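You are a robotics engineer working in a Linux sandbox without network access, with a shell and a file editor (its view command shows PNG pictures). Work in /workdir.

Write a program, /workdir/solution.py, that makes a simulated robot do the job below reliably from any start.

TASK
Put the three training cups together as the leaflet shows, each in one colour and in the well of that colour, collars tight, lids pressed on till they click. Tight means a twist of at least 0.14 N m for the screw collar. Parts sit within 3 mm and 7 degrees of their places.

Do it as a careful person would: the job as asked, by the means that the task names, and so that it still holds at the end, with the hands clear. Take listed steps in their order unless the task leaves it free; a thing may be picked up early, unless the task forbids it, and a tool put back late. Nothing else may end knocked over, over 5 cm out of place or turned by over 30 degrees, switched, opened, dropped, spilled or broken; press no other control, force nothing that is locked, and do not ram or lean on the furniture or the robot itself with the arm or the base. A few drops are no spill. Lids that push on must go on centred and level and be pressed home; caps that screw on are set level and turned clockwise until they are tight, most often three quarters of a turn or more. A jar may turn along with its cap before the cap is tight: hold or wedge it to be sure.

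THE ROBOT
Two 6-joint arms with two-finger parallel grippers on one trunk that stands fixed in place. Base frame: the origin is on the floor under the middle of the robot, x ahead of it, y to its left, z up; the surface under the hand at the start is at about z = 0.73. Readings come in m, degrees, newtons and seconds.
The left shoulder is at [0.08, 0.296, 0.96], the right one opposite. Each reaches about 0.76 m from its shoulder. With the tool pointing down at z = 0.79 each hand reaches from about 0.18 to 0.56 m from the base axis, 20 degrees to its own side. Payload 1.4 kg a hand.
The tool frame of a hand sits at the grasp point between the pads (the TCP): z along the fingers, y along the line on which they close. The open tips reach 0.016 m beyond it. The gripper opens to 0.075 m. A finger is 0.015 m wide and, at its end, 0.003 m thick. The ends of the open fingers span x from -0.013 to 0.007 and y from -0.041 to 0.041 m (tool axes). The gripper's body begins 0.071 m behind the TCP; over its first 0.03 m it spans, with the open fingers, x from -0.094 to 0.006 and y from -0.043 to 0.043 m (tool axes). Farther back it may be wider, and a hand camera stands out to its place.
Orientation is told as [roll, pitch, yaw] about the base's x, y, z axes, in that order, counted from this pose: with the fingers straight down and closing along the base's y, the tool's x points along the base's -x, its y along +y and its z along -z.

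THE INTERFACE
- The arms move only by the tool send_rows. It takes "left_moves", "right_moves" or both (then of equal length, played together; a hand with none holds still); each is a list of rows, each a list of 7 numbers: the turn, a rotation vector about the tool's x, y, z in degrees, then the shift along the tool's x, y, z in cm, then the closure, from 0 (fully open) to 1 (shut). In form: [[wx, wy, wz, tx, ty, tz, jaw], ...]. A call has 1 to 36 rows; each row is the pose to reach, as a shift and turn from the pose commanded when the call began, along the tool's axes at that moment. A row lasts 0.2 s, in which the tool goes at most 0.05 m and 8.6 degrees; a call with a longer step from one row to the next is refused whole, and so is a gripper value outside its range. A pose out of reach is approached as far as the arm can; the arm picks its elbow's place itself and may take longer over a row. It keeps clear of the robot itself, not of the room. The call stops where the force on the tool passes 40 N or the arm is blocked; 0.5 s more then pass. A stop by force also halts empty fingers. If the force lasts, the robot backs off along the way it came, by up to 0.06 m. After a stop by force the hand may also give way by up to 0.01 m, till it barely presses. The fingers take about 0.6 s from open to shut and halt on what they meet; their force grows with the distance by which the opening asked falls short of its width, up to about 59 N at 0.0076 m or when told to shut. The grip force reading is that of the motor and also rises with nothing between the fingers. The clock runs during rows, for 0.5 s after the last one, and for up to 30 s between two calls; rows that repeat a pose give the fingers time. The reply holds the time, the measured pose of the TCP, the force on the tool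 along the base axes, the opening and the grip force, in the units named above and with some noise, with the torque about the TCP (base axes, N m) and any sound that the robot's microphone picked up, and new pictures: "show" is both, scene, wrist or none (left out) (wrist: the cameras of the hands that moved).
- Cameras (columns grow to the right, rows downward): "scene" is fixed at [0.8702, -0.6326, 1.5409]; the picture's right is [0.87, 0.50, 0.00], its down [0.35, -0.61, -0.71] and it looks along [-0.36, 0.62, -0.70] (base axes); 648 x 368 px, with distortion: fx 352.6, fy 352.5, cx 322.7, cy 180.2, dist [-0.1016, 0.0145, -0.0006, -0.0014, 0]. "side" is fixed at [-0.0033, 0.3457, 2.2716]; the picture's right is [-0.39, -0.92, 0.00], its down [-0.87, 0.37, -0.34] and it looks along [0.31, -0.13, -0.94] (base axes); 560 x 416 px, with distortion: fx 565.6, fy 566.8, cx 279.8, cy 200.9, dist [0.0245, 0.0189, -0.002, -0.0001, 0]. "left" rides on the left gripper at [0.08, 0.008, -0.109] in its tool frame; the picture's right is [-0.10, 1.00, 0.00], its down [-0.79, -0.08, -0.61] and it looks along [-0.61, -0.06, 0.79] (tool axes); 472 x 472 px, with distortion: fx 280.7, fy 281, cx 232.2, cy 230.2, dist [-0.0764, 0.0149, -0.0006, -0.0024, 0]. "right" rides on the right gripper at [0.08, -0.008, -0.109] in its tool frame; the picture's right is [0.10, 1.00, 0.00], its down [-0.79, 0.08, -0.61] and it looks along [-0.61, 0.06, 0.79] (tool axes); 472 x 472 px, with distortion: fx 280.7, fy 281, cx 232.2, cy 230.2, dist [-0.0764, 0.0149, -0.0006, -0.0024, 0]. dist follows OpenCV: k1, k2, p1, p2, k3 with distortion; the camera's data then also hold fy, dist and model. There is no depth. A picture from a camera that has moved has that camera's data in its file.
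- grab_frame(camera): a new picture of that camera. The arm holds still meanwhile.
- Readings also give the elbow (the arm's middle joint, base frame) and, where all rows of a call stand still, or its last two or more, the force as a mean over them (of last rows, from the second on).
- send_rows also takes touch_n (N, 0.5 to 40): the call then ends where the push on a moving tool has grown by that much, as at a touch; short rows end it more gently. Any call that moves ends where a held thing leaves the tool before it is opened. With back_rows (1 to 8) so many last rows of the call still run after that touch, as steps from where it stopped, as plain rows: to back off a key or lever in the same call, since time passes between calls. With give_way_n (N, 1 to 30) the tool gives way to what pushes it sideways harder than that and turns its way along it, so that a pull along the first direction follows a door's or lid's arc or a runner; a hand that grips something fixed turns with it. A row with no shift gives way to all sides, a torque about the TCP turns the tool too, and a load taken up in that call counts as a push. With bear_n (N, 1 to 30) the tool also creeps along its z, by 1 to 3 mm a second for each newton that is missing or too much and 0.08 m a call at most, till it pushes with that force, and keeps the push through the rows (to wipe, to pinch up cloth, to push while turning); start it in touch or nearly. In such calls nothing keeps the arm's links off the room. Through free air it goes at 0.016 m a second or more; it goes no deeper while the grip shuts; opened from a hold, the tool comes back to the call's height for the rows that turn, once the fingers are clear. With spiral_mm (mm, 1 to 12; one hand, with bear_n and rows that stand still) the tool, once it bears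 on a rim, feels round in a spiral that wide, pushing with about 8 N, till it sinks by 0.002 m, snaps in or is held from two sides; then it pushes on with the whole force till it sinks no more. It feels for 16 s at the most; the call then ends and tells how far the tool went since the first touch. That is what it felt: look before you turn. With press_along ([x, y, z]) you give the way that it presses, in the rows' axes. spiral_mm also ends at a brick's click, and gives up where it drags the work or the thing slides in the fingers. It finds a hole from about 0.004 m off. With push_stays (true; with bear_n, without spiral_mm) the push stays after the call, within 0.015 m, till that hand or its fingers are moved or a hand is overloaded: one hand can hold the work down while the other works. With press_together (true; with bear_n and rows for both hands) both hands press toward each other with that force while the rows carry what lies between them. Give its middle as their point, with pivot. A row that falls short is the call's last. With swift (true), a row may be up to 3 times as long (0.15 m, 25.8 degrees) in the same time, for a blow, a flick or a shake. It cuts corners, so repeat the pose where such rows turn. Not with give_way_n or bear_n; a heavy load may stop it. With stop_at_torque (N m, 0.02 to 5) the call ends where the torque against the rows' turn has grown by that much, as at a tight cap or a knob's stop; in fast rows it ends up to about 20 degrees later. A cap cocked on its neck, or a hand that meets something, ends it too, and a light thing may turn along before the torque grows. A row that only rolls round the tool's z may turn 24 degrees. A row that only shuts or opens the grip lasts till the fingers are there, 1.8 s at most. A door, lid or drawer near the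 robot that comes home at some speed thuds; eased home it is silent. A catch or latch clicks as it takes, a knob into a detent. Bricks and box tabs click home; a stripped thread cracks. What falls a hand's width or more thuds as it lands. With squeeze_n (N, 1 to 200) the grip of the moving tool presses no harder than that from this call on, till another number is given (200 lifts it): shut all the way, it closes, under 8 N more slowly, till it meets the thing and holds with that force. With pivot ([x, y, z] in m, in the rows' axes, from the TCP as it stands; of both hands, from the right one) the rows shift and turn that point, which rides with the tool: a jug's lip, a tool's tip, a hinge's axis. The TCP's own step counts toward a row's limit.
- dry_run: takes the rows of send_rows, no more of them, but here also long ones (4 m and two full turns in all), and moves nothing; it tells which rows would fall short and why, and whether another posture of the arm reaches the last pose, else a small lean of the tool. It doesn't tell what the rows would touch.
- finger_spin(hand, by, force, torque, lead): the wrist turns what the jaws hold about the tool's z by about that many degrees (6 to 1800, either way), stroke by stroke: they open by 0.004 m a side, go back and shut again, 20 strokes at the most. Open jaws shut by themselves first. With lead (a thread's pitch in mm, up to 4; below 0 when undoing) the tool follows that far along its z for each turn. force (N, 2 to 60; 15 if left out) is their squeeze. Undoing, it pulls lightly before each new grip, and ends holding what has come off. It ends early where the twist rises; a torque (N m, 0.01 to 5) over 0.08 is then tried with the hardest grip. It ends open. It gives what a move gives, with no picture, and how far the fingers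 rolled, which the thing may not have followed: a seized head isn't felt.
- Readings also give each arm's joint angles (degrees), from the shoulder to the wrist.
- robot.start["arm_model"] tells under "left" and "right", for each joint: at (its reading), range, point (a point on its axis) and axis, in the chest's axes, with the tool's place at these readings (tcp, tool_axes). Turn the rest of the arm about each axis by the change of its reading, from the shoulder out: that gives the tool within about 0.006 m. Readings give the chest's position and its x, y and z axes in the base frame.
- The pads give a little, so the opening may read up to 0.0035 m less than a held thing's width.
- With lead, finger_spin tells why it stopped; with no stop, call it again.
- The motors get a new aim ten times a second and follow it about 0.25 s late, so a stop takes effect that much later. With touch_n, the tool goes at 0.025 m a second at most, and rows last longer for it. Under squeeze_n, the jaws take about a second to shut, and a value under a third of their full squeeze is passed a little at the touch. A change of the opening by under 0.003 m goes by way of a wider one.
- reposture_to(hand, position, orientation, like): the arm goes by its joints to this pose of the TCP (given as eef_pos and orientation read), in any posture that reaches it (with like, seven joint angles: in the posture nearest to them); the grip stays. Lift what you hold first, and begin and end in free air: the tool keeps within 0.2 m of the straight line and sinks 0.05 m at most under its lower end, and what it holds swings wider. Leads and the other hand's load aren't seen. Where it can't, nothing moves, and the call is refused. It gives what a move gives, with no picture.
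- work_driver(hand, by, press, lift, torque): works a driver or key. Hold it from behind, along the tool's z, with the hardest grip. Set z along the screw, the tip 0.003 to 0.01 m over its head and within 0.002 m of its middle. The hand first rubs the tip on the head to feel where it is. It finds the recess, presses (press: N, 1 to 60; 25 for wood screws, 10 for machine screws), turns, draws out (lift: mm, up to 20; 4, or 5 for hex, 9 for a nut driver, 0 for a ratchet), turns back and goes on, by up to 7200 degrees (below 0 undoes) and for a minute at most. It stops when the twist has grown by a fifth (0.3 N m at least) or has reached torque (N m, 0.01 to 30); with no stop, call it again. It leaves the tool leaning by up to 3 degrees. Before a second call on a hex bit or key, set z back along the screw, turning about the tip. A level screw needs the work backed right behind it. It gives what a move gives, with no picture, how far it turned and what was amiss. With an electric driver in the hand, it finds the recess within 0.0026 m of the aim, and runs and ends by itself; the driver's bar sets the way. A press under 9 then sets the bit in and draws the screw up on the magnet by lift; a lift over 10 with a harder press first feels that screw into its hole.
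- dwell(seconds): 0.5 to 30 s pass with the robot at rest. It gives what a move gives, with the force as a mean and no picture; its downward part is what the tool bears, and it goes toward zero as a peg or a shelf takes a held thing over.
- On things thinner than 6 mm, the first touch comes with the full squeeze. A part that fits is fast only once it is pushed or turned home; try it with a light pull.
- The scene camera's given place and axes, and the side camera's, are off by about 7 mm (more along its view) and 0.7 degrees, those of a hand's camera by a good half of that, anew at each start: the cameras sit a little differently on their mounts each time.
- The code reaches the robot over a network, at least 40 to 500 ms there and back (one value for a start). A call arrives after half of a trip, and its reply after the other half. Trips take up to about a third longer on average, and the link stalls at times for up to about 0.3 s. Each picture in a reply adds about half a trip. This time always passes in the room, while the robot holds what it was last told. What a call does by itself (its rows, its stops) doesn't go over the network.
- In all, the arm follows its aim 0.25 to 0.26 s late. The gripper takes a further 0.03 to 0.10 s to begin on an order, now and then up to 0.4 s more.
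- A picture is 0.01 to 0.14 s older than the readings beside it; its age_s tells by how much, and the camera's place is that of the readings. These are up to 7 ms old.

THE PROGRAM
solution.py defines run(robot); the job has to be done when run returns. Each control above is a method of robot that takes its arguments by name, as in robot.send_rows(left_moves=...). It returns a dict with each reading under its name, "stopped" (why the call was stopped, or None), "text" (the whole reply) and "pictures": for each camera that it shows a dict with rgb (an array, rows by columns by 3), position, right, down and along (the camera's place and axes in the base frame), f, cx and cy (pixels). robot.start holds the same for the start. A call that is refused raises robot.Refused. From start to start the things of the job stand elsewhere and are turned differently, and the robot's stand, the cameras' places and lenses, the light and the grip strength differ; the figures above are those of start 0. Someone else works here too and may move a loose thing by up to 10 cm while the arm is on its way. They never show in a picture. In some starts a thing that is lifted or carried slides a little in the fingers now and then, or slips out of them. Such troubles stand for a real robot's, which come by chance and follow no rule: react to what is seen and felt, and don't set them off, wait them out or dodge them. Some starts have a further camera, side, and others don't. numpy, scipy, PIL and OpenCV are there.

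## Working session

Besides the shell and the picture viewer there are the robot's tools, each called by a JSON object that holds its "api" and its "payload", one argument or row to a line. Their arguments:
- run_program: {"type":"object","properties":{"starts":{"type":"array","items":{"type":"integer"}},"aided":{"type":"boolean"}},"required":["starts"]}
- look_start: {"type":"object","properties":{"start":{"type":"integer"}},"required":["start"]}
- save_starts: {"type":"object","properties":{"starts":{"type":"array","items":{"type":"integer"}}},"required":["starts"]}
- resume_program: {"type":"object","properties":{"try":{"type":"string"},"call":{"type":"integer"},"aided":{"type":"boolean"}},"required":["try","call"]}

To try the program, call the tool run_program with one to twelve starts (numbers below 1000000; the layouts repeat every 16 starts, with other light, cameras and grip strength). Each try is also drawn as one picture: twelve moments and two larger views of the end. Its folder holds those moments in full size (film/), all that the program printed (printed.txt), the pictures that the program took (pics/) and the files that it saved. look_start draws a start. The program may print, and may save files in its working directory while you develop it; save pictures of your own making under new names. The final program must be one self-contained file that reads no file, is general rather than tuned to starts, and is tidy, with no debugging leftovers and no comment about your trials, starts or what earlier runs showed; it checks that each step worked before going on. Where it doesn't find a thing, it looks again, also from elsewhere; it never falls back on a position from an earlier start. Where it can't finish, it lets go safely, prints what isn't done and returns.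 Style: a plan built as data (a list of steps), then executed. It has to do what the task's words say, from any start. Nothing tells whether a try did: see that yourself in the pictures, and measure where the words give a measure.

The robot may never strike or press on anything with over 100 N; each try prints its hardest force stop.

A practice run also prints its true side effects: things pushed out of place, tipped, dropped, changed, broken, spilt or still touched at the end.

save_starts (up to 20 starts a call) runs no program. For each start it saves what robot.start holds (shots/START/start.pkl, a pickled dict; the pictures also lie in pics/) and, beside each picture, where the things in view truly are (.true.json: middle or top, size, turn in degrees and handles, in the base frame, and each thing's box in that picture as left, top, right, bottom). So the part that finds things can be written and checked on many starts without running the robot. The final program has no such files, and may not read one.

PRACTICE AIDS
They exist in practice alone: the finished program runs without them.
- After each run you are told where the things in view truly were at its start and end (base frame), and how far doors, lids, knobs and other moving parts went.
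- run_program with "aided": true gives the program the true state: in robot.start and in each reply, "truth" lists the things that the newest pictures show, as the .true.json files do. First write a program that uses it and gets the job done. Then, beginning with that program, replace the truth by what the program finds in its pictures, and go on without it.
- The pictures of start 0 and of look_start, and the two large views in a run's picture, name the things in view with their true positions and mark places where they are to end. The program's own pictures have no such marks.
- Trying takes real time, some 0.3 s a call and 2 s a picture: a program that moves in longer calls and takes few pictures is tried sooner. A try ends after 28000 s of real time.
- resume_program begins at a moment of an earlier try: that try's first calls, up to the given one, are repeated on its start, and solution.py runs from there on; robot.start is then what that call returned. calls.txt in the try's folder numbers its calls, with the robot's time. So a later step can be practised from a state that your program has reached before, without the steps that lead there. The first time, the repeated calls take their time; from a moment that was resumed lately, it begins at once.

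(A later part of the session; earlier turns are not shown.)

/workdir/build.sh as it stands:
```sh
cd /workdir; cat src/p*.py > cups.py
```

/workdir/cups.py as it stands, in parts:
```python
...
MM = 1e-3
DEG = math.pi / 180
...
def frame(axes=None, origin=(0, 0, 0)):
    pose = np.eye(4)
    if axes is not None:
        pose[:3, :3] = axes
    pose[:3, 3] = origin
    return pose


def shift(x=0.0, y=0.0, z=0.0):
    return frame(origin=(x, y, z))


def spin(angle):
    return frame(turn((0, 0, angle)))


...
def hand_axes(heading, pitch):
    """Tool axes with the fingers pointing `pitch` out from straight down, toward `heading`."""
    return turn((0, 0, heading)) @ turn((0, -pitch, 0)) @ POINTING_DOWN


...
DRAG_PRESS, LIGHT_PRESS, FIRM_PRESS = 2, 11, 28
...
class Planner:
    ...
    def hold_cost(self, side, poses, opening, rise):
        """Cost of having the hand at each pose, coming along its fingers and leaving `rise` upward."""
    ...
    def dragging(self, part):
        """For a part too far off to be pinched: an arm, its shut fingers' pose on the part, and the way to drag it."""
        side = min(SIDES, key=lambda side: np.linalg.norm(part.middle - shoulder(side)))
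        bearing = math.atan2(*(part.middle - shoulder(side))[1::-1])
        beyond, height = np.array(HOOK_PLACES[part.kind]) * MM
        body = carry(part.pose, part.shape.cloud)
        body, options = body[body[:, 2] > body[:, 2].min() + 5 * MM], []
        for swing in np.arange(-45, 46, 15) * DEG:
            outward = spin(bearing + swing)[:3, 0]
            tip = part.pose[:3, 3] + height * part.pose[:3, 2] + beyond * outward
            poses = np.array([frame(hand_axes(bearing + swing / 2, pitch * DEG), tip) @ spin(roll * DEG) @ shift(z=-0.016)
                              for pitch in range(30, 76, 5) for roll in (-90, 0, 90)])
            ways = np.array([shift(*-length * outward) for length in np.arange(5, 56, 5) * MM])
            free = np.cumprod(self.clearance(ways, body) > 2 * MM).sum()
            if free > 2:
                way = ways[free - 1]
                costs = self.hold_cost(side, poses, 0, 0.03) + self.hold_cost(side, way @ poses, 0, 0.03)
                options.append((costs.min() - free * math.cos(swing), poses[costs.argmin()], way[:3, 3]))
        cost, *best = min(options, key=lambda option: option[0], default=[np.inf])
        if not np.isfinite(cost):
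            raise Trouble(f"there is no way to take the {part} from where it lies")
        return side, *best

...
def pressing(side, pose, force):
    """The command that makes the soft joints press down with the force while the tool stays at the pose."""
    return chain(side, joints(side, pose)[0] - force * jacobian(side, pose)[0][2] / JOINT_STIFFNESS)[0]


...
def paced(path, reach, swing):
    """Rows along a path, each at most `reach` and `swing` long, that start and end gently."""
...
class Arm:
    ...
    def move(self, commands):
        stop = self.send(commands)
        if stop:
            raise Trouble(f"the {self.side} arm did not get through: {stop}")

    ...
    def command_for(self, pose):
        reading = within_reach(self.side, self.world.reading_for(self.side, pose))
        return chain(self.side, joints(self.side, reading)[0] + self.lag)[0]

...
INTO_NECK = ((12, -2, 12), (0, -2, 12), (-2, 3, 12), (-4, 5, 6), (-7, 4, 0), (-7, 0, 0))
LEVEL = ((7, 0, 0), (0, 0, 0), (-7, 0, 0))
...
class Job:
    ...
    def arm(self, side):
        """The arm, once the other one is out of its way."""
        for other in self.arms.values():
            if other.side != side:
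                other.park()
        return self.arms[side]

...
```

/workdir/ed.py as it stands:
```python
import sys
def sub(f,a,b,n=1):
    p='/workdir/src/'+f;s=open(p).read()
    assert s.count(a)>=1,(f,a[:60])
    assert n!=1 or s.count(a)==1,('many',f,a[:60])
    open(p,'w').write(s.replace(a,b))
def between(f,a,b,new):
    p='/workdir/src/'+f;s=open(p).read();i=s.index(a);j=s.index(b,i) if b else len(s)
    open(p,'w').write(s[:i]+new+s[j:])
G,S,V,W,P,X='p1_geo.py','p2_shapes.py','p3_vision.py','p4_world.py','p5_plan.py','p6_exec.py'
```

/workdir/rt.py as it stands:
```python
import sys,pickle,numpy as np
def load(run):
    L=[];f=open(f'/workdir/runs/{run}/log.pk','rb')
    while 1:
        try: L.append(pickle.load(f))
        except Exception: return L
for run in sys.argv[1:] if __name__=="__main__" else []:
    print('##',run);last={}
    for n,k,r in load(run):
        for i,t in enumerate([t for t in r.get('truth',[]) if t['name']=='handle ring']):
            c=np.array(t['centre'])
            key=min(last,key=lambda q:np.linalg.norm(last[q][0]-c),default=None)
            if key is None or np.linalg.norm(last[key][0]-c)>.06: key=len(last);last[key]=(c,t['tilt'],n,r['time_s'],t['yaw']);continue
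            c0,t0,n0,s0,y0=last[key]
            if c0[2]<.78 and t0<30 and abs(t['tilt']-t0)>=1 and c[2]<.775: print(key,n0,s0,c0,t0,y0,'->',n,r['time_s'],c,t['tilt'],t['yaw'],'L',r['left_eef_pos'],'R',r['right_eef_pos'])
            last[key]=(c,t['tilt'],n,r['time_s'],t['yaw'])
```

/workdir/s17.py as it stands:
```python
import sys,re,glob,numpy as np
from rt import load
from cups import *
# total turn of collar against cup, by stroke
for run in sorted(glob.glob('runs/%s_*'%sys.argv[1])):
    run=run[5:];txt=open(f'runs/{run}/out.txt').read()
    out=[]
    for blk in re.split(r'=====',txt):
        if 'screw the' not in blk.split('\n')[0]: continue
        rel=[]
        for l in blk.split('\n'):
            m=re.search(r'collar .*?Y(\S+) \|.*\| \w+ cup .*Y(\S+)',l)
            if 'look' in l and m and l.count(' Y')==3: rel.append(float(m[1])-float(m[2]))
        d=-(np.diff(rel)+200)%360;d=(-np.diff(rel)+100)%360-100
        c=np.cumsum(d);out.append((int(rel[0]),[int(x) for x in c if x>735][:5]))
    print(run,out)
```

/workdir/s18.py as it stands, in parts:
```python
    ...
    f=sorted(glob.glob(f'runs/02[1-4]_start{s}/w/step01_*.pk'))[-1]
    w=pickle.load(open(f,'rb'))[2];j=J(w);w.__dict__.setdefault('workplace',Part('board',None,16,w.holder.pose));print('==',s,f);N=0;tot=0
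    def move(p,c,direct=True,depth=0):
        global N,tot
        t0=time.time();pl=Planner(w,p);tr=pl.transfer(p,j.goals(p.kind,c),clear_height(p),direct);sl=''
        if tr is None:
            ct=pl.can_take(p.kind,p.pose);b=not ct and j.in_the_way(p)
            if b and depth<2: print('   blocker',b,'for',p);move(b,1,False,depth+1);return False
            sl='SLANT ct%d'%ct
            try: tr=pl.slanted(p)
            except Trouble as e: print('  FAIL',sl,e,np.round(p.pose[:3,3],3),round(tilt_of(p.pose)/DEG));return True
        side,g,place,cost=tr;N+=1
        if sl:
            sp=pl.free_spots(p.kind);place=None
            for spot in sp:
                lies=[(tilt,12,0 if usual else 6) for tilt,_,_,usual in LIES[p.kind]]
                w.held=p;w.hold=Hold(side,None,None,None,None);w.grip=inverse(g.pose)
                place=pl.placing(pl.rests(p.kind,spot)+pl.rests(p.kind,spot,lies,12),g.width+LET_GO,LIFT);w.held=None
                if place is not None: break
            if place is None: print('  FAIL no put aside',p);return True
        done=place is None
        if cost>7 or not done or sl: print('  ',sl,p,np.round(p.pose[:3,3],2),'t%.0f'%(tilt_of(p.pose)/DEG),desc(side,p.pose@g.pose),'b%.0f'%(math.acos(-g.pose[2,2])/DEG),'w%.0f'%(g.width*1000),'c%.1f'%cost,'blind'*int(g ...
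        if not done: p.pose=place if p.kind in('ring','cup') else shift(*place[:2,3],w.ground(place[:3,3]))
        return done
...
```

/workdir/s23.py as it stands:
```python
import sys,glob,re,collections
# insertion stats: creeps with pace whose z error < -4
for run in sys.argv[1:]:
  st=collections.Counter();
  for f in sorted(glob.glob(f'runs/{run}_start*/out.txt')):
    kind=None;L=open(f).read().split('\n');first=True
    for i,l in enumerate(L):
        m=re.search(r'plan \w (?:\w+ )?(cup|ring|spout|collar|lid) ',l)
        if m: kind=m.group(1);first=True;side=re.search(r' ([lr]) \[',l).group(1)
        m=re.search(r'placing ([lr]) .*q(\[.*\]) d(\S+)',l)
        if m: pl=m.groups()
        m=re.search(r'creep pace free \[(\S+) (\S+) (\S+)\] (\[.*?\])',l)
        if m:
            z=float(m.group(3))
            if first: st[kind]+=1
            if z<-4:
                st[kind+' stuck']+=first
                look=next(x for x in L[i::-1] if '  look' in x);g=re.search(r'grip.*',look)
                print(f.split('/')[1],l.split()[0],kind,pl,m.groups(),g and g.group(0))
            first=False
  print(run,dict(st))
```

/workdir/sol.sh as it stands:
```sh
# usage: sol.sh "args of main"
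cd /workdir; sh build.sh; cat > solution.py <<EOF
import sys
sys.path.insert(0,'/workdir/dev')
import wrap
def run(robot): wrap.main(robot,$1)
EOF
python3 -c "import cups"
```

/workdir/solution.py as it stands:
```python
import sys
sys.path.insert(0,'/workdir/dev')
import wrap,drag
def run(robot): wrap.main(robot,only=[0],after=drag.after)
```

```bash
cd /workdir; export OMP_NUM_THREADS=1; python3 - <<'E'
from ed import *
sub(P,'''self.hold_cost(side, way @ poses, 0, 0.03)''','''self.hold_cost(side, shift(z=-0.01) @ way @ poses, 0, 0.03)''')
E
sed -i 's/            try: tr=pl.slanted(p)/            tr=pl.slanted(p)/; s/            except Trouble as e: print(.  FAIL.,sl,e,/            if not tr: print("  FAIL",sl,/' s18.py; sh sol.sh ""; cat solution.py; awk 'length>120' cups.py; python3 -m pyflakes cups.py 2>&1 | head; cp cups.py cups_030.py; python3 s18.py 3,15
```

```text
import sys
sys.path.insert(0,'/workdir/dev')
import wrap
def run(robot): wrap.main(robot,)
            poses = np.array([frame(hand_axes(bearing + swing / 2, pitch * DEG), tip) @ spin(roll * DEG) @ shift(z=-0.016)
                costs = self.hold_cost(side, poses, 0, 0.03) + self.hold_cost(side, shift(z=-0.01) @ way @ poses, 0, 0.03)
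        options = [(np.array([0, sign, 0]), 3) for sign in (1, -1)] * (way is not LEVEL) + [(near, 0)] * (way is INTO_NECK)
        path = [pressing(side, arm.command_for(shift(*share * way) @ hand), DRAG_PRESS) for share in np.linspace(0, 1, 6)]
python3.13: No module named pyflakes
== 3 runs/023_start3/w/step01_24.pkTraceback (most recent call last):
  File "/workdir/s18.py", line 43, in <module>
    if move(p,c): break
       ~~~~^^^^^
  File "/workdir/s18.py", line 16, in move
    t0=time.time();pl=Planner(w,p);tr=pl.transfer(p,j.goals(p.kind,c),clear_height(p),direct);sl=''
                                      ~~~~~~~~~~~^^^^^^^^^^^^^^^^^^^^^^^^^^^^^^^^^^^^^^^^^^^^
  File "/workdir/cups.py", line 1421, in transfer
    for pose, cost in self.rests(part, spot)]
                      ~~~~~~~~~~^^^^^^^^^^^^
  File "/workdir/cups.py", line 1390, in rests
    cost + extra + 5 * part.rest_tilts.count(tilt))
                       ^^^^^^^^^^^^^^^
AttributeError: 'Part' object has no attribute 'rest_tilts'
```

```bash
cd /workdir; export OMP_NUM_THREADS=1; python3 - <<'E'
from ed import *
sub(P,'''            poses = np.array([frame(hand_axes(bearing + swing / 2, pitch * DEG), tip) @ spin(roll * DEG) @ shift(z=-0.016)
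                              for pitch in range(30, 76, 5) for roll in (-90, 0, 90)])''','''            poses = np.array([frame(hand_axes(bearing + swing / 2, pitch * DEG), tip) @ spin(roll * DEG)
                              for pitch in range(30, 76, 5) for roll in (-90, 0, 90)]) @ shift(z=-0.016)''')
sub(P,'''                costs = self.hold_cost(side, poses, 0, 0.03) + self.hold_cost(side, shift(z=-0.01) @ way @ poses, 0, 0.03)''','''                costs = sum(self.hold_cost(side, ends, 0, 0.03) for ends in (poses, shift(z=-0.01) @ way @ poses))''')
sub(X,'''        options = [(np.array([0, sign, 0]), 3) for sign in (1, -1)] * (way is not LEVEL) + [(near, 0)] * (way is INTO_NECK)
''','''        options = [(near, 0)] * (way is INTO_NECK) + [((0, sign, 0), 3) for sign in (1, -1) if way is not LEVEL]
        options = [(np.array(side), cost) for side, cost in options]
''')
sub(X,'''        path = [pressing(side, arm.command_for(shift(*share * way) @ hand), DRAG_PRESS) for share in np.linspace(0, 1, 6)]
        arm.move(paced([arm.command, *path], 4 * MM, 2 * DEG))''','''        path = [arm.command_for(shift(*share * way) @ hand) for share in np.linspace(0, 1, 6)]
        arm.move(paced([arm.command, *(pressing(side, pose, DRAG_PRESS) for pose in path)], 4 * MM, 2 * DEG))''')
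sub(X,'''        options = [(near, 0)] * (way is INTO_NECK) + [((0, sign, 0), 3) for sign in (1, -1) if way is not LEVEL]
        options = [(np.array(side), cost) for side, cost in options]
''','''        options = [(np.array([0, sign, 0]), 3) for sign in (1, -1) if way is not LEVEL]
        options += [(near, 0)] * (way is INTO_NECK)
''')
E
sed -i 's/;N=0;tot=0$/;N=0;tot=0;[q.__dict__.setdefault("rest_tilts",[]) for q in w.parts]/' s18.py; sh sol.sh ""; awk 'length>120' cups.py;  cp cups.py cups_030.py; python3 s18.py 3,15
```

```text
== 3 runs/023_start3/w/step01_24.pk
    teal cup [0.38 0.41 0.76] t90 l q[ 21 109  -8] d0.281 lean19 b90 w52 c11.7  (array([ 0.26, -0.03]), 't90') 0s
    yellow cup [0.39 0.21 0.76] t90 l q[40 85 20] d0.340 lean10 b100 w52 c10.8  (array([ 0.29, -0.05]), 't90') 0s
   moves 17   stroke left [ 10.  40. -80.]  stroke right [ 20.  90. -30.]  stroke right [ 10.  70. -50.]
== 15 runs/024_start15/w/step01_24.pk
   early    teal ring [ 0.64 -0.08  0.8 ] t0 r q[ 9 85 -5] d0.461 lean45 b45 w56 c5.0  (array([0.35, 0.27]), 't0') 3s
   moves 16   stroke left [ 15.  50. -70.]  stroke left [ 15.  40. -80.]  stroke left [ 25.  20. -90.]
```

{"api": "run_program", "payload": {
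  "starts": [49,50,51,52,53,54,55,56,58,59,62,63],
  "aided": true
}}

```text
start 49: the program ran to its end; ended at 1845 s after 688 calls; force stops 1, the hardest at 40 N; side effects: none; picture: runs/030_start49/film.png
truly, at the start (base frame, m): training cup middle [0.493, 0.282, 0.79], turned -143.0 degrees; handle ring middle [0.59, 0.176, 0.77], turned -114.0 degrees; drinking spout middle [0.343, -0.125, 0.749], turned 169.0 degrees; training cup middle [0.318, 0.346, 0.756], turned -90.0 degrees; handle ring middle [0.6, 0.08, 0.771], turned -90.0 degrees; drinking spout middle [0.656, -0.147, 0.76], turned 121.0 degrees; training cup middle [0.593, 0.275, 0.79], turned -137.0 degrees; handle ring middle [0.651, -0.036, 0.77], turned -19.0 degrees; drinking spout middle [0.48, -0.203, 0.76], turned -140.0 degrees; screw collar middle [0.515, -0.43, 0.753], turned 9.0 degrees; cup lid middle [0.63, -0.226, 0.758], turned -67.0 degrees; screw collar middle [0.612, -0.47, 0.742], turned -19.0 degrees; cup lid middle [0.425, -0.461, 0.753], turned -90.0 degrees; screw collar middle [0.432, -0.31, 0.753], turned -117.0 degrees; cup lid middle [0.35, -0.297, 0.747], turned 108.0 degrees; cup holder middle [0.455, -0.01, 0.754], turned -90.0 degrees
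truly, at the end (base frame, m): training cup middle [0.456, 0.083, 0.797], turned -160.0 degrees; handle ring middle [0.456, 0.084, 0.802], turned -91.0 degrees; drinking spout middle [0.457, 0.083, 0.859], turned -159.0 degrees; training cup middle [0.454, -0.011, 0.797], turned 119.0 degrees; handle ring middle [0.455, -0.012, 0.802], turned -89.0 degrees; drinking spout middle [0.454, -0.107, 0.859], turned 102.0 degrees; training cup middle [0.454, -0.106, 0.797], turned -173.0 degrees; handle ring middle [0.455, -0.107, 0.802], turned -91.0 degrees; screw collar middle [0.456, 0.083, 0.845], turned 41.0 degrees; cup lid middle [0.456, 0.083, 0.869], turned -22.0 degrees; screw collar middle [0.454, -0.011, 0.845], turned 37.0 degrees; cup lid middle [0.454, -0.011, 0.869], turned 15.0 degrees; screw collar middle [0.454, -0.106, 0.845], turned -145.0 degrees; cup lid middle [0.454, -0.106, 0.869], turned 130.0 degrees; checked tea towel middle [0.274, 0.58, 0.748]; linen basket middle [0.365, 0.585, 0.76], turned -90.0 degrees

start 50: the program ran to its end; ended at 2367 s after 919 calls; force stops 0; side effects: none; picture: runs/030_start50/film.png
truly, at the start (base frame, m): training cup middle [0.541, 0.331, 0.79], turned -64.0 degrees; handle ring middle [0.683, -0.17, 0.764], turned 74.0 degrees; drinking spout middle [0.474, -0.263, 0.76], turned 121.0 degrees; training cup middle [0.36, 0.141, 0.779], turned -175.0 degrees; handle ring middle [0.591, 0.216, 0.77], turned 104.0 degrees; drinking spout middle [0.464, -0.423, 0.749], turned -101.0 degrees; training cup middle [0.446, 0.459, 0.79], turned 115.0 degrees; handle ring middle [0.6, 0.04, 0.771], turned -90.0 degrees; drinking spout middle [0.664, -0.276, 0.76], turned -131.0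 degrees; screw collar middle [0.357, -0.082, 0.742], turned 150.0 degrees; cup lid middle [0.696, -0.359, 0.753], turned -53.0 degrees; screw collar middle [0.382, -0.38, 0.749], turned -135.0 degrees; cup lid middle [0.35, -0.271, 0.747], turned -20.0 degrees; screw collar middle [0.556, -0.424, 0.742], turned 96.0 degrees; cup lid middle [0.552, -0.263, 0.758], turned 93.0 degrees; cup holder middle [0.455, 0.04, 0.754], turned -90.0 degrees
truly, at the end (base frame, m): training cup middle [0.455, 0.134, 0.797], turned -91.0 degrees; handle ring middle [0.456, 0.135, 0.802], turned 90.0 degrees; drinking spout middle [0.454, 0.134, 0.859], turned 150.0 degrees; training cup middle [0.454, 0.039, 0.797], turned -148.0 degrees; handle ring middle [0.455, 0.039, 0.802], turned -92.0 degrees; drinking spout middle [0.455, -0.054, 0.859], turned 126.0 degrees; training cup middle [0.454, -0.054, 0.797], turned -136.0 degrees; handle ring middle [0.454, -0.054, 0.802], turned 92.0 degrees; drinking spout middle [0.454, 0.039, 0.859], turned -84.0 degrees; screw collar middle [0.455, 0.134, 0.845], turned 100.0 degrees; cup lid middle [0.455, 0.134, 0.869], turned 16.0 degrees; screw collar middle [0.454, 0.039, 0.845], turned -134.0 degrees; cup lid middle [0.454, 0.039, 0.869], turned 15.0 degrees; screw collar middle [0.454, -0.054, 0.845], turned -50.0 degrees; cup lid middle [0.454, -0.054, 0.869], turned 118.0 degrees; checked tea towel middle [0.274, 0.63, 0.748]

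start 51: the program ran to its end; ended at 1610 s after 651 calls; force stops 0; side effects: none; picture: runs/030_start51/film.png
truly, at the start (base frame, m): training cup middle [0.319, 0.412, 0.756], turned -86.0 degrees; handle ring middle [0.6, -0.1, 0.771], turned -90.0 degrees; drinking spout middle [0.371, -0.313, 0.749], turned 56.0 degrees; training cup middle [0.336, 0.209, 0.756], turned 97.0 degrees; handle ring middle [0.612, 0.164, 0.77], turned -105.0 degrees; drinking spout middle [0.375, -0.105, 0.751], turned -171.0 degrees; training cup middle [0.58, 0.329, 0.79], turned 133.0 degrees; handle ring middle [0.6, -0.01, 0.771], turned -90.0 degrees; drinking spout middle [0.344, -0.227, 0.749], turned -63.0 degrees; screw collar middle [0.52, -0.206, 0.753], turned 57.0 degrees; cup lid middle [0.637, -0.4, 0.758], turned -147.0 degrees; screw collar middle [0.551, -0.382, 0.753], turned 91.0 degrees; cup lid middle [0.523, -0.476, 0.747], turned 43.0 degrees; screw collar middle [0.695, -0.195, 0.749], turned -173.0 degrees; cup lid middle [0.631, -0.305, 0.758], turned -142.0 degrees; cup holder middle [0.455, -0.01, 0.754], turned -90.0 degrees
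truly, at the end (base frame, m): training cup middle [0.454, 0.085, 0.797], turned 169.0 degrees; handle ring middle [0.454, 0.084, 0.802], turned -91.0 degrees; drinking spout middle [0.453, -0.106, 0.859], turned 85.0 degrees; training cup middle [0.455, -0.01, 0.797], turned 96.0 degrees; handle ring middle [0.454, -0.01, 0.802], turned 91.0 degrees; training cup middle [0.454, -0.106, 0.797], turned 89.0 degrees; handle ring middle [0.454, -0.106, 0.802], turned -91.0 degrees; drinking spout middle [0.455, -0.009, 0.859], turned 138.0 degrees; screw collar middle [0.454, 0.085, 0.845], turned 40.0 degrees; cup lid middle [0.454, 0.085, 0.869], turned -90.0 degrees; screw collar middle [0.455, -0.01, 0.845], turned -100.0 degrees; cup lid middle [0.455, -0.01, 0.869], turned 146.0 degrees; screw collar middle [0.454, -0.106, 0.845], turned 153.0 degrees; cup lid middle [0.454, -0.106, 0.869], turned -109.0 degrees; checked tea towel middle [0.274, 0.58, 0.748]; linen basket middle [0.365, 0.585, 0.76], turned -90.0 degrees

start 52: the program ran to its end; ended at 1795 s after 622 calls; force stops 0; side effects: none; picture: runs/030_start52/film.png
truly, at the start (base frame, m): training cup middle [0.598, 0.347, 0.79], turned -174.0 degrees; handle ring middle [0.6, -0.05, 0.771], turned -90.0 degrees; drinking spout middle [0.588, -0.404, 0.755], turned -9.0 degrees; training cup middle [0.509, 0.408, 0.79], turned -79.0 degrees; handle ring middle [0.59, 0.193, 0.77], turned -70.0 degrees; drinking spout middle [0.591, -0.289, 0.76], turned 77.0 degrees; training cup middle [0.34, 0.232, 0.779], turned 58.0 degrees; handle ring middle [0.677, 0.068, 0.748], turned -108.0 degrees; drinking spout middle [0.66, -0.364, 0.76], turned 160.0 degrees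; screw collar middle [0.503, -0.425, 0.742], turned 33.0 degrees; cup lid middle [0.365, -0.213, 0.747], turned 38.0 degrees; screw collar middle [0.53, -0.184, 0.753], turned -88.0 degrees; cup lid middle [0.474, -0.339, 0.758], turned -55.0 degrees; screw collar middle [0.348, -0.034, 0.742], turned 150.0 degrees; cup lid middle [0.653, -0.141, 0.758], turned 41.0 degrees; cup holder middle [0.455, 0.04, 0.754], turned -90.0 degrees
truly, at the end (base frame, m): training cup middle [0.455, 0.134, 0.797], turned 161.0 degrees; handle ring middle [0.455, 0.134, 0.802], turned -91.0 degrees; drinking spout middle [0.455, -0.056, 0.859], turned 54.0 degrees; training cup middle [0.455, 0.041, 0.797], turned -116.0 degrees; handle ring middle [0.455, 0.04, 0.802], turned -92.0 degrees; drinking spout middle [0.455, 0.134, 0.859], turned 114.0 degrees; training cup middle [0.455, -0.056, 0.797], turned 43.0 degrees; handle ring middle [0.455, -0.056, 0.802], turned -90.0 degrees; drinking spout middle [0.455, 0.041, 0.859], turned -151.0 degrees; screw collar middle [0.455, 0.134, 0.845], turned 102.0 degrees; cup lid middle [0.455, 0.134, 0.869], turned 58.0 degrees; screw collar middle [0.455, 0.041, 0.845], turned -112.0 degrees; cup lid middle [0.455, 0.041, 0.869], turned -10.0 degrees; screw collar middle [0.455, -0.056, 0.845], turned 127.0 degrees; cup lid middle [0.455, -0.056, 0.869], turned 63.0 degrees; checked tea towel middle [0.274, 0.63, 0.748]

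start 53: the program ran to its end; ended at 1737 s after 655 calls; force stops 0; side effects: none; picture: runs/030_start53/film.png
truly, at the start (base frame, m): training cup middle [0.329, 0.191, 0.756], turned 91.0 degrees; handle ring middle [0.484, -0.343, 0.77], turned 121.0 degrees; drinking spout middle [0.352, -0.027, 0.749], turned -104.0 degrees; training cup middle [0.594, 0.114, 0.79], turned 150.0 degrees; handle ring middle [0.6, 0.03, 0.771], turned -90.0 degrees; drinking spout middle [0.343, -0.429, 0.749], turned -4.0 degrees; training cup middle [0.519, 0.265, 0.79], turned -90.0 degrees; handle ring middle [0.6, -0.06, 0.771], turned -90.0 degrees; drinking spout middle [0.616, -0.341, 0.76], turned -52.0 degrees; screw collar middle [0.352, -0.325, 0.742], turned -99.0 degrees; cup lid middle [0.416, -0.506, 0.754], turned 6.0 degrees; screw collar middle [0.335, -0.156, 0.742], turned -170.0 degrees; cup lid middle [0.684, -0.264, 0.756], turned -123.0 degrees; screw collar middle [0.52, -0.524, 0.742], turned 66.0 degrees; cup lid middle [0.608, -0.521, 0.747], turned 177.0 degrees; cup holder middle [0.455, -0.06, 0.754], turned -90.0 degrees
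truly, at the end (base frame, m): training cup middle [0.455, 0.034, 0.797], turned -152.0 degrees; handle ring middle [0.454, 0.033, 0.802], turned 87.0 degrees; drinking spout middle [0.455, 0.034, 0.859], turned -59.0 degrees; training cup middle [0.455, -0.06, 0.797], turned 120.0 degrees; handle ring middle [0.457, -0.061, 0.802], turned -90.0 degrees; drinking spout middle [0.454, -0.155, 0.859], turned 40.0 degrees; training cup middle [0.455, -0.155, 0.797], turned -145.0 degrees; handle ring middle [0.454, -0.156, 0.802], turned -91.0 degrees; drinking spout middle [0.455, -0.061, 0.859], turned -15.0 degrees; screw collar middle [0.455, 0.034, 0.845], turned -92.0 degrees; cup lid middle [0.455, 0.034, 0.869], turned 118.0 degrees; screw collar middle [0.455, -0.06, 0.845], turned 166.0 degrees; cup lid middle [0.455, -0.06, 0.869], turned -99.0 degrees; screw collar middle [0.455, -0.155, 0.845], turned 108.0 degrees; cup lid middle [0.455, -0.155, 0.869], turned -116.0 degrees; checked tea towel middle [0.274, 0.53, 0.748]

start 54: the program ran to its end; ended at 1768 s after 649 calls; force stops 0; side effects: none; picture: runs/030_start54/film.png
truly, at the start (base frame, m): training cup middle [0.347, 0.139, 0.779], turned -91.0 degrees; handle ring middle [0.363, -0.242, 0.759], turned 6.0 degrees; drinking spout middle [0.362, -0.028, 0.749], turned 1.0 degrees; training cup middle [0.549, 0.29, 0.79], turned -3.0 degrees; handle ring middle [0.653, 0.091, 0.764], turned -39.0 degrees; drinking spout middle [0.695, -0.151, 0.751], turned -147.0 degrees; training cup middle [0.526, 0.196, 0.79], turned -127.0 degrees; handle ring middle [0.6, -0.06, 0.771], turned -90.0 degrees; drinking spout middle [0.594, -0.509, 0.754], turned -76.0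 degrees; screw collar middle [0.356, -0.431, 0.742], turned 110.0 degrees; cup lid middle [0.661, -0.261, 0.758], turned 115.0 degrees; screw collar middle [0.687, -0.393, 0.75], turned 134.0 degrees; cup lid middle [0.605, -0.344, 0.758], turned -88.0 degrees; screw collar middle [0.546, -0.248, 0.753], turned -177.0 degrees; cup lid middle [0.509, -0.515, 0.747], turned 150.0 degrees; checked tea towel middle [0.274, 0.53, 0.748]
truly, at the end (base frame, m): training cup middle [0.455, 0.034, 0.797], turned -103.0 degrees; handle ring middle [0.455, 0.034, 0.802], turned 91.0 degrees; training cup middle [0.455, -0.061, 0.797], turned -32.0 degrees; handle ring middle [0.455, -0.06, 0.802], turned -90.0 degrees; drinking spout middle [0.455, -0.061, 0.859], turned -143.0 degrees; training cup middle [0.454, -0.155, 0.797], turned -175.0 degrees; handle ring middle [0.453, -0.155, 0.802], turned -90.0 degrees; drinking spout middle [0.453, -0.155, 0.859], turned -31.0 degrees; screw collar middle [0.455, 0.034, 0.845], turned 144.0 degrees; cup lid middle [0.455, 0.034, 0.869], turned 156.0 degrees; screw collar middle [0.455, -0.061, 0.845], turned 121.0 degrees; cup lid middle [0.455, -0.061, 0.869], turned -59.0 degrees; screw collar middle [0.454, -0.155, 0.845], turned 140.0 degrees; cup lid middle [0.454, -0.155, 0.869], turned -123.0 degrees; checked tea towel middle [0.274, 0.53, 0.748]; linen basket middle [0.365, 0.535, 0.76], turned -90.0 degrees

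start 55: the program ran to its end; ended at 1696 s after 638 calls; force stops 0; side effects: none; picture: runs/030_start55/film.png
truly, at the start (base frame, m): training cup middle [0.604, 0.308, 0.79], turned -16.0 degrees; handle ring middle [0.64, -0.108, 0.764], turned -90.0 degrees; drinking spout middle [0.346, -0.299, 0.749], turned -167.0 degrees; training cup middle [0.545, 0.226, 0.79], turned 86.0 degrees; handle ring middle [0.436, 0.287, 0.752], turned 64.0 degrees; drinking spout middle [0.358, -0.224, 0.749], turned -168.0 degrees; training cup middle [0.495, 0.465, 0.79], turned 74.0 degrees; handle ring middle [0.649, 0.071, 0.77], turned -168.0 degrees; drinking spout middle [0.527, -0.153, 0.76], turned -154.0 degrees; screw collar middle [0.355, -0.075, 0.742], turned -104.0 degrees; cup lid middle [0.607, -0.235, 0.758], turned -11.0 degrees; screw collar middle [0.502, -0.232, 0.753], turned -74.0 degrees; cup lid middle [0.696, -0.19, 0.753], turned 96.0 degrees; screw collar middle [0.456, -0.425, 0.742], turned 141.0 degrees; cup lid middle [0.696, -0.292, 0.753], turned 161.0 degrees; cup holder middle [0.455, 0.04, 0.754], turned -90.0 degrees
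truly, at the end (base frame, m): training cup middle [0.455, 0.136, 0.797], turned -55.0 degrees; handle ring middle [0.455, 0.135, 0.802], turned -90.0 degrees; drinking spout middle [0.455, -0.054, 0.859], turned -140.0 degrees; training cup middle [0.455, 0.04, 0.797], turned 64.0 degrees; handle ring middle [0.455, 0.039, 0.802], turned -91.0 degrees; drinking spout middle [0.455, 0.039, 0.859], turned -141.0 degrees; training cup middle [0.455, -0.054, 0.797], turned -27.0 degrees; handle ring middle [0.456, -0.053, 0.802], turned 88.0 degrees; screw collar middle [0.455, 0.136, 0.845], turned -176.0 degrees; cup lid middle [0.455, 0.136, 0.869], turned 26.0 degrees; screw collar middle [0.455, 0.04, 0.845], turned -95.0 degrees; cup lid middle [0.455, 0.04, 0.869], turned 135.0 degrees; screw collar middle [0.455, -0.054, 0.845], turned 176.0 degrees; cup lid middle [0.455, -0.054, 0.869], turned -165.0 degrees; checked tea towel middle [0.274, 0.631, 0.748]; linen basket middle [0.365, 0.635, 0.76], turned -90.0 degrees

start 56: the program ran to its end; ended at 1724 s after 682 calls; force stops 0; side effects: none; picture: runs/030_start56/film.png
truly, at the start (base frame, m): training cup middle [0.328, 0.413, 0.756], turned -99.0 degrees; handle ring middle [0.6, -0.05, 0.771], turned -90.0 degrees; drinking spout middle [0.361, 0.04, 0.749], turned -98.0 degrees; training cup middle [0.509, 0.24, 0.79], turned -102.0 degrees; handle ring middle [0.656, 0.23, 0.77], turned 3.0 degrees; drinking spout middle [0.573, -0.33, 0.76], turned 49.0 degrees; training cup middle [0.556, 0.365, 0.79], turned -136.0 degrees; handle ring middle [0.6, 0.04, 0.771], turned -90.0 degrees; drinking spout middle [0.377, -0.325, 0.754], turned -100.0 degrees;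 screw collar middle [0.427, -0.412, 0.748], turned 106.0 degrees; cup lid middle [0.588, -0.409, 0.754], turned 84.0 degrees; screw collar middle [0.699, -0.271, 0.748], turned 93.0 degrees; cup lid middle [0.489, -0.155, 0.758], turned 169.0 degrees; screw collar middle [0.669, -0.155, 0.753], turned 126.0 degrees; cup lid middle [0.576, -0.192, 0.758], turned -65.0 degrees; cup holder middle [0.455, 0.04, 0.754], turned -90.0 degrees
truly, at the end (base frame, m): training cup middle [0.455, 0.135, 0.797], turned -178.0 degrees; handle ring middle [0.455, 0.134, 0.802], turned -91.0 degrees; drinking spout middle [0.455, 0.134, 0.859], turned -103.0 degrees; training cup middle [0.455, 0.04, 0.797], turned -131.0 degrees; handle ring middle [0.454, 0.039, 0.802], turned -90.0 degrees; drinking spout middle [0.455, 0.039, 0.859], turned 101.0 degrees; training cup middle [0.455, -0.056, 0.797], turned 167.0 degrees; handle ring middle [0.456, -0.056, 0.802], turned -90.0 degrees; drinking spout middle [0.455, -0.056, 0.859], turned -61.0 degrees; screw collar middle [0.455, 0.135, 0.845], turned -175.0 degrees; cup lid middle [0.455, 0.135, 0.869], turned -175.0 degrees; screw collar middle [0.455, 0.04, 0.845], turned 78.0 degrees; cup lid middle [0.455, 0.04, 0.869], turned 173.0 degrees; screw collar middle [0.455, -0.056, 0.845], turned 89.0 degrees; cup lid middle [0.455, -0.056, 0.869], turned -44.0 degrees; checked tea towel middle [0.274, 0.63, 0.748]

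start 58: the program ran to its end; ended at 1935 s after 741 calls; force stops 0; side effects: none; picture: runs/030_start58/film.png
truly, at the start (base frame, m): training cup middle [0.681, 0.273, 0.79], turned 173.0 degrees; handle ring middle [0.656, -0.02, 0.756], turned 80.0 degrees; drinking spout middle [0.409, -0.004, 0.749], turned -19.0 degrees; training cup middle [0.387, 0.182, 0.779], turned -55.0 degrees; handle ring middle [0.61, 0.453, 0.77], turned 123.0 degrees; drinking spout middle [0.605, -0.103, 0.76], turned -162.0 degrees; training cup middle [0.403, 0.322, 0.779], turned 67.0 degrees; handle ring middle [0.592, 0.155, 0.756], turned -162.0 degrees; drinking spout middle [0.4, -0.098, 0.749], turned -77.0 degrees; screw collar middle [0.561, -0.216, 0.753], turned 126.0 degrees; cup lid middle [0.528, -0.316, 0.747], turned 68.0 degrees; screw collar middle [0.61, -0.311, 0.749], turned -148.0 degrees; cup lid middle [0.41, -0.211, 0.747], turned -58.0 degrees; screw collar middle [0.507, -0.067, 0.753], turned 143.0 degrees; cup lid middle [0.668, -0.224, 0.758], turned -81.0 degrees; checked tea towel middle [0.324, 0.73, 0.748]
truly, at the end (base frame, m): training cup middle [0.506, 0.236, 0.797], turned 151.0 degrees; handle ring middle [0.506, 0.236, 0.802], turned -90.0 degrees; drinking spout middle [0.506, 0.236, 0.859], turned 30.0 degrees; training cup middle [0.507, 0.139, 0.797], turned -45.0 degrees; handle ring middle [0.507, 0.139, 0.802], turned -91.0 degrees; drinking spout middle [0.507, 0.139, 0.859], turned -101.0 degrees; training cup middle [0.506, 0.045, 0.797], turned 33.0 degrees; handle ring middle [0.505, 0.045, 0.802], turned 90.0 degrees; drinking spout middle [0.506, 0.045, 0.859], turned -65.0 degrees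; screw collar middle [0.506, 0.236, 0.845], turned 98.0 degrees; cup lid middle [0.506, 0.236, 0.869], turned -141.0 degrees; screw collar middle [0.507, 0.139, 0.845], turned -119.0 degrees; cup lid middle [0.507, 0.139, 0.869], turned -27.0 degrees; screw collar middle [0.506, 0.045, 0.845], turned 96.0 degrees; cup lid middle [0.506, 0.045, 0.869], turned -55.0 degrees; checked tea towel middle [0.324, 0.73, 0.748]

start 59: the program ran to its end; ended at 1553 s after 610 calls; force stops 0; side effects: none; picture: runs/030_start59/film.png
truly, at the start (base frame, m): training cup middle [0.57, 0.272, 0.79], turned 5.0 degrees; handle ring middle [0.6, 0.0, 0.771], turned -90.0 degrees; drinking spout middle [0.519, -0.36, 0.751], turned 170.0 degrees; training cup middle [0.531, 0.47, 0.79], turned -127.0 degrees; handle ring middle [0.6, 0.18, 0.771], turned -90.0 degrees; drinking spout middle [0.62, -0.367, 0.749], turned 62.0 degrees; training cup middle [0.487, 0.308, 0.79], turned -33.0 degrees; handle ring middle [0.6, 0.09, 0.771], turned -90.0 degrees; drinking spout middle [0.35, -0.3, 0.749], turned 63.0 degrees; screw collar middle [0.499, -0.273, 0.753], turned -79.0 degrees; cup lid middle [0.685, -0.241, 0.756], turned -92.0 degrees; screw collar middle [0.687, -0.128, 0.75], turned 72.0 degrees; cup lid middle [0.376, -0.19, 0.754], turned -127.0 degrees; screw collar middle [0.353, -0.094, 0.742], turned 128.0 degrees; cup lid middle [0.519, -0.185, 0.758], turned -29.0 degrees; cup holder middle [0.455, 0.09, 0.754], turned -90.0 degrees
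truly, at the end (base frame, m): training cup middle [0.455, 0.185, 0.797], turned -10.0 degrees; handle ring middle [0.455, 0.184, 0.802], turned -91.0 degrees; drinking spout middle [0.454, 0.09, 0.859], turned -130.0 degrees; training cup middle [0.455, 0.09, 0.797], turned -171.0 degrees; handle ring middle [0.455, 0.091, 0.802], turned -90.0 degrees; drinking spout middle [0.455, -0.006, 0.859], turned -72.0 degrees; training cup middle [0.455, -0.006, 0.797], turned 108.0 degrees; handle ring middle [0.455, -0.006, 0.802], turned 92.0 degrees; drinking spout middle [0.455, 0.184, 0.859], turned 114.0 degrees; screw collar middle [0.455, 0.185, 0.845], turned -81.0 degrees; cup lid middle [0.455, 0.185, 0.869], turned -44.0 degrees; screw collar middle [0.455, 0.09, 0.845], turned 54.0 degrees; cup lid middle [0.455, 0.09, 0.869], turned -82.0 degrees; screw collar middle [0.455, -0.006, 0.845], turned -76.0 degrees; cup lid middle [0.455, -0.006, 0.869], turned 1.0 degrees; checked tea towel middle [0.274, 0.68, 0.748]

start 62: the program ran to its end; ended at 1798 s after 713 calls; force stops 0; side effects: none; picture: runs/030_start62/film.png
truly, at the start (base frame, m): training cup middle [0.492, 0.347, 0.79], turned -69.0 degrees; handle ring middle [0.701, -0.019, 0.764], turned -39.0 degrees; drinking spout middle [0.509, -0.325, 0.76], turned -2.0 degrees; training cup middle [0.406, 0.264, 0.779], turned -27.0 degrees; handle ring middle [0.642, 0.391, 0.77], turned 98.0 degrees; drinking spout middle [0.452, -0.196, 0.76], turned -99.0 degrees; training cup middle [0.376, 0.425, 0.756], turned 93.0 degrees; handle ring middle [0.723, 0.222, 0.764], turned 18.0 degrees; drinking spout middle [0.724, -0.304, 0.76], turned 138.0 degrees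; screw collar middle [0.732, -0.124, 0.751], turned -158.0 degrees; cup lid middle [0.434, -0.363, 0.747], turned 53.0 degrees; screw collar middle [0.415, -0.27, 0.742], turned 122.0 degrees; cup lid middle [0.403, 0.04, 0.747], turned 82.0 degrees; screw collar middle [0.633, -0.14, 0.753], turned -120.0 degrees; cup lid middle [0.614, -0.351, 0.755], turned -85.0 degrees; cup holder middle [0.505, 0.09, 0.754], turned -90.0 degrees
truly, at the end (base frame, m): training cup middle [0.505, 0.184, 0.797], turned -85.0 degrees; handle ring middle [0.505, 0.183, 0.802], turned 90.0 degrees; drinking spout middle [0.505, 0.089, 0.859], turned -142.0 degrees; training cup middle [0.505, 0.089, 0.797], turned 120.0 degrees; handle ring middle [0.504, 0.089, 0.802], turned -91.0 degrees; drinking spout middle [0.505, 0.184, 0.859], turned -64.0 degrees; training cup middle [0.504, -0.006, 0.797], turned -31.0 degrees; handle ring middle [0.504, -0.006, 0.802], turned 89.0 degrees; drinking spout middle [0.504, -0.005, 0.859], turned -170.0 degrees; screw collar middle [0.505, 0.184, 0.845], turned -108.0 degrees; cup lid middle [0.505, 0.184, 0.869], turned 93.0 degrees; screw collar middle [0.505, 0.089, 0.845], turned -58.0 degrees; cup lid middle [0.505, 0.089, 0.869], turned 54.0 degrees; screw collar middle [0.504, -0.006, 0.845], turned -136.0 degrees; cup lid middle [0.504, -0.006, 0.869], turned -4.0 degrees; checked tea towel middle [0.324, 0.68, 0.748]

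start 63: the program ran to its end; ended at 1970 s after 729 calls; force stops 0; side effects: none; picture: runs/030_start63/film.png
truly, at the start (base frame, m): training cup middle [0.407, 0.455, 0.779], turned 17.0 degrees; handle ring middle [0.645, -0.075, 0.77], turned 72.0 degrees; drinking spout middle [0.399, -0.089, 0.749], turned 96.0 degrees; training cup middle [0.404, 0.127, 0.779], turned 146.0 degrees; handle ring middle [0.618, 0.371, 0.77], turned -154.0 degrees; drinking spout middle [0.513, -0.174, 0.76], turned -6.0 degrees; training cup middle [0.509, 0.408, 0.79], turned -125.0 degrees; handle ring middle [0.65, 0.09, 0.771], turned -90.0 degrees; drinking spout middle [0.453, -0.154, 0.76], turned 4.0 degrees; screw collar middle [0.393, 0.031, 0.742], turned 125.0 degrees; cup lid middle [0.455, -0.359, 0.753], turned -26.0 degrees; screw collar middle [0.585, -0.239, 0.753], turned 150.0 degrees; cup lid middle [0.546, -0.379, 0.747], turned 118.0 degrees; screw collar middle [0.734, -0.287, 0.751], turned -142.0 degrees; cup lid middle [0.709, -0.193, 0.758], turned -35.0 degrees; cup holder middle [0.505, 0.09, 0.754], turned -90.0 degrees
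truly, at the end (base frame, m): training cup middle [0.506, 0.185, 0.797], turned -17.0 degrees; handle ring middle [0.506, 0.185, 0.802], turned -91.0 degrees; drinking spout middle [0.506, 0.185, 0.859], turned 130.0 degrees; training cup middle [0.505, 0.089, 0.797], turned 159.0 degrees; handle ring middle [0.504, 0.089, 0.802], turned -90.0 degrees; drinking spout middle [0.503, -0.005, 0.859], turned -166.0 degrees; training cup middle [0.503, -0.005, 0.797], turned 8.0 degrees; handle ring middle [0.503, -0.005, 0.802], turned 90.0 degrees; drinking spout middle [0.505, 0.089, 0.859], turned 32.0 degrees; screw collar middle [0.506, 0.185, 0.845], turned 84.0 degrees; cup lid middle [0.506, 0.185, 0.869], turned 29.0 degrees; screw collar middle [0.505, 0.089, 0.845], turned 163.0 degrees; cup lid middle [0.505, 0.089, 0.869], turned -153.0 degrees; screw collar middle [0.503, -0.005, 0.845], turned 24.0 degrees; cup lid middle [0.503, -0.005, 0.869], turned -21.0 degrees; checked tea towel middle [0.324, 0.68, 0.748]
```

```bash
cd /workdir; cat so.py | head -20; python3 so.py 030 | cut -c1-200 | grep -v "^ *[0-9]*:[0-9]* [0-9]*:"; python3 s17.py 030; python3 s23.py 030 | tail -20
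```

```text
import sys,glob,re
# so.py RUN : short summary of each start
for f in sorted(glob.glob(f'/workdir/runs/{sys.argv[1]}*/out.txt')):
    print('##',f.split('/')[-2]);last=None;steps=[];k=0
    for l in open(f):
        l=re.sub(r'\s+',' ',l).strip()
        if '=====' in l: w=l.split();steps.append(w[3]+':'+w[0]);cur=w[3]
        elif 'PRINT' in l or 'Error' in l or 'END' in l or re.search(r'thud|crack|blocked|passed its|left the tool',l):
            t=re.sub(r'^\d+ \d+s ','',l)
            if t!=last and k<int(sys.argv[2] if len(sys.argv)>2 else 12) or 'END' in l: print('  ',l[:170]);k+=1
            last=t
    print('  ',*steps)
## 030_start49
   24 53s PRINT moving away pink ring
   33 87s PRINT recover the right hand did not get the grip it meant to
   35 90s PRINT moving away pink ring
   375 1046s !! stopped in row 15 (right hand): the force on the tool passed its limit at 40 N (the readings are from after the stop); the commanded pose is now the measured
   375 1046s PRINT set the collar on the yellow cup: the right arm did not get through: stopped in row 15 (right hand): the force on the tool passed its limit at 40 N (the r
   688 1845s END real 2603 cpu 143
## 030_start50
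   259 589s PRINT stand the pink cup in its well: the pink cup does not come to sit
   383 936s !! stopped in row 8 (left hand): the held thing left the tool; the commanded pose is now the measured one
   383 936s PRINT put the ring on the pink cup: the pink ring slipped out of the fingers
   919 2367s END real 3003 cpu 167
## 030_start51
   651 1610s END real 2266 cpu 103
## 030_start52
   622 1795s END real 2516 cpu 115
## 030_start53
   152 418s PRINT put a spout on the teal cup: the left hand did not get the grip it meant to
   655 1737s END real 2330 cpu 102
## 030_start54
   24 54s PRINT moving away yellow ring
   649 1768s END real 2478 cpu 122
## 030_start55
   24 52s PRINT moving away pink ring
   36 87s PRINT put aside pink ring
   638 1695s END real 2334 cpu 117
## 030_start56
   202 536s PRINT put a spout on the teal cup: the left hand did not get the grip it meant to
   682 1724s END real 2413 cpu 130
## 030_start58
   24 51s PRINT moving away teal ring
   42 107s PRINT moving away pink ring
   249 664s PRINT put a spout on the yellow cup: the spout cannot be lined up with its seat
   250 667s PRINT put aside spout
   741 1935s END real 2666 cpu 151
## 030_start59
   610 1553s END real 2198 cpu 100
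## 030_start62
   24 49s PRINT moving away teal ring
   42 95s PRINT moving away pink ring
   55 135s PRINT moving away teal collar
   73 181s PRINT put aside teal collar
   582 1501s !! stopped in row 9 (right hand): the arm was blocked; the commanded pose is now the measured one
   713 1798s END real 2436 cpu 133
## 030_start63
   24 53s PRINT moving away teal ring
   460 1269s PRINT set the collar on the pink cup: something is in the way of the right hand
   568 1560s !! stopped in row 9 (left hand): the arm was blocked; the commanded pose is now the measured one
   729 1969s END real 2633 cpu 137
030_start49 [(245, [763, 764, 764, 764]), (-37, [764, 765, 765, 765, 764]), (73, [764, 765, 765, 765, 765])]
030_start50 [(236, [763, 765, 765, 765]), (60, [765, 766, 766, 766]), (-229, [764, 765, 765, 765])]
030_start51 [(-84, [762, 765, 765, 766]), (210, [766, 766, 766, 766]), (-251, [761, 764, 764, 764, 765])]
030_start52 [(-14, [764, 766, 766, 765]), (49, [764, 764, 764, 765]), (130, [765, 766, 766, 766, 766])]
030_start53 [(105, [764, 765, 765, 765]), (-269, [764, 765, 765, 765, 766]), (298, [763, 765, 765, 765, 765])]
030_start54 [(-68, [764, 766, 766, 765, 765]), (198, [764, 765, 765, 765, 765]), (-1, [762, 764, 764, 764, 764])]
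030_start55 [(-76, [764, 766, 766, 766]), (-113, [765, 767, 767, 766]), (-111, [765, 766, 766, 766, 765])]
030_start56 [(49, [764, 765, 765, 765]), (255, [764, 766, 766, 765]), (-33, [764, 766, 766, 766, 765])]
030_start58 [(-8, [764, 765, 765, 766]), (-29, [764, 765, 765, 765]), (108, [756, 763, 765, 765, 765])]
030_start59 [(-26, [765, 766, 766, 765]), (270, [765, 765, 765, 765]), (221, [766, 766, 766, 765])]
030_start62 [(21, [764, 764, 764, 765]), (229, [766, 766, 766, 766, 767]), (-59, [753, 765, 766, 766, 766])]
030_start63 [(145, [763, 765, 765, 764]), (-312, [764, 764, 764, 765]), (62, [764, 766, 766, 766, 766])]
030_start51 110 cup ('l', '[33 93  5]', '0.476') ('-0.5', '-0.1', '-4.9', '[0.3 0.0 0.2]') grip [0.3 -0.0 -1.7] [3.3 0.3 5.6] w51.5
030_start53 336 collar ('r', '[50 90  2]', '0.448') ('-2.6', '-0.2', '-7.3', '[-0.5 0.9 0.0]') grip [-0.3 0.1 0.9] [-0.3 -0.3 -2.4] w52.1
030_start55 114 ring ('r', '[-8 92  3]', '0.404') ('-2.3', '-4.1', '-5.8', '[-0.9 0.8 -0.1]') grip [-1.2 0.1 0.3] [1.9 2.1 -0.7] w54.6
030_start59 167 spout ('r', '[45 90 -1]', '0.487') ('-0.7', '-0.4', '-4.1', '[-0.2 0.2 -0.1]') grip [-0.8 0.4 -0.0] [-0.8 -0.5 -0.1] w14.3
030_start63 95 cup ('l', '[36 92  4]', '0.465') ('-0.1', '0.9', '-4.3', '[0.3 0.1 0.2]') grip [0.8 -0.1 -1.1] [-1.4 0.4 -3.2] w51.2
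030 {'cup': 36, 'ring': 41, 'spout': 36, 'collar': 36, 'lid': 39, 'cup stuck': 2, 'collar stuck': 1, 'ring stuck': 1, 'spout stuck': 1}
```

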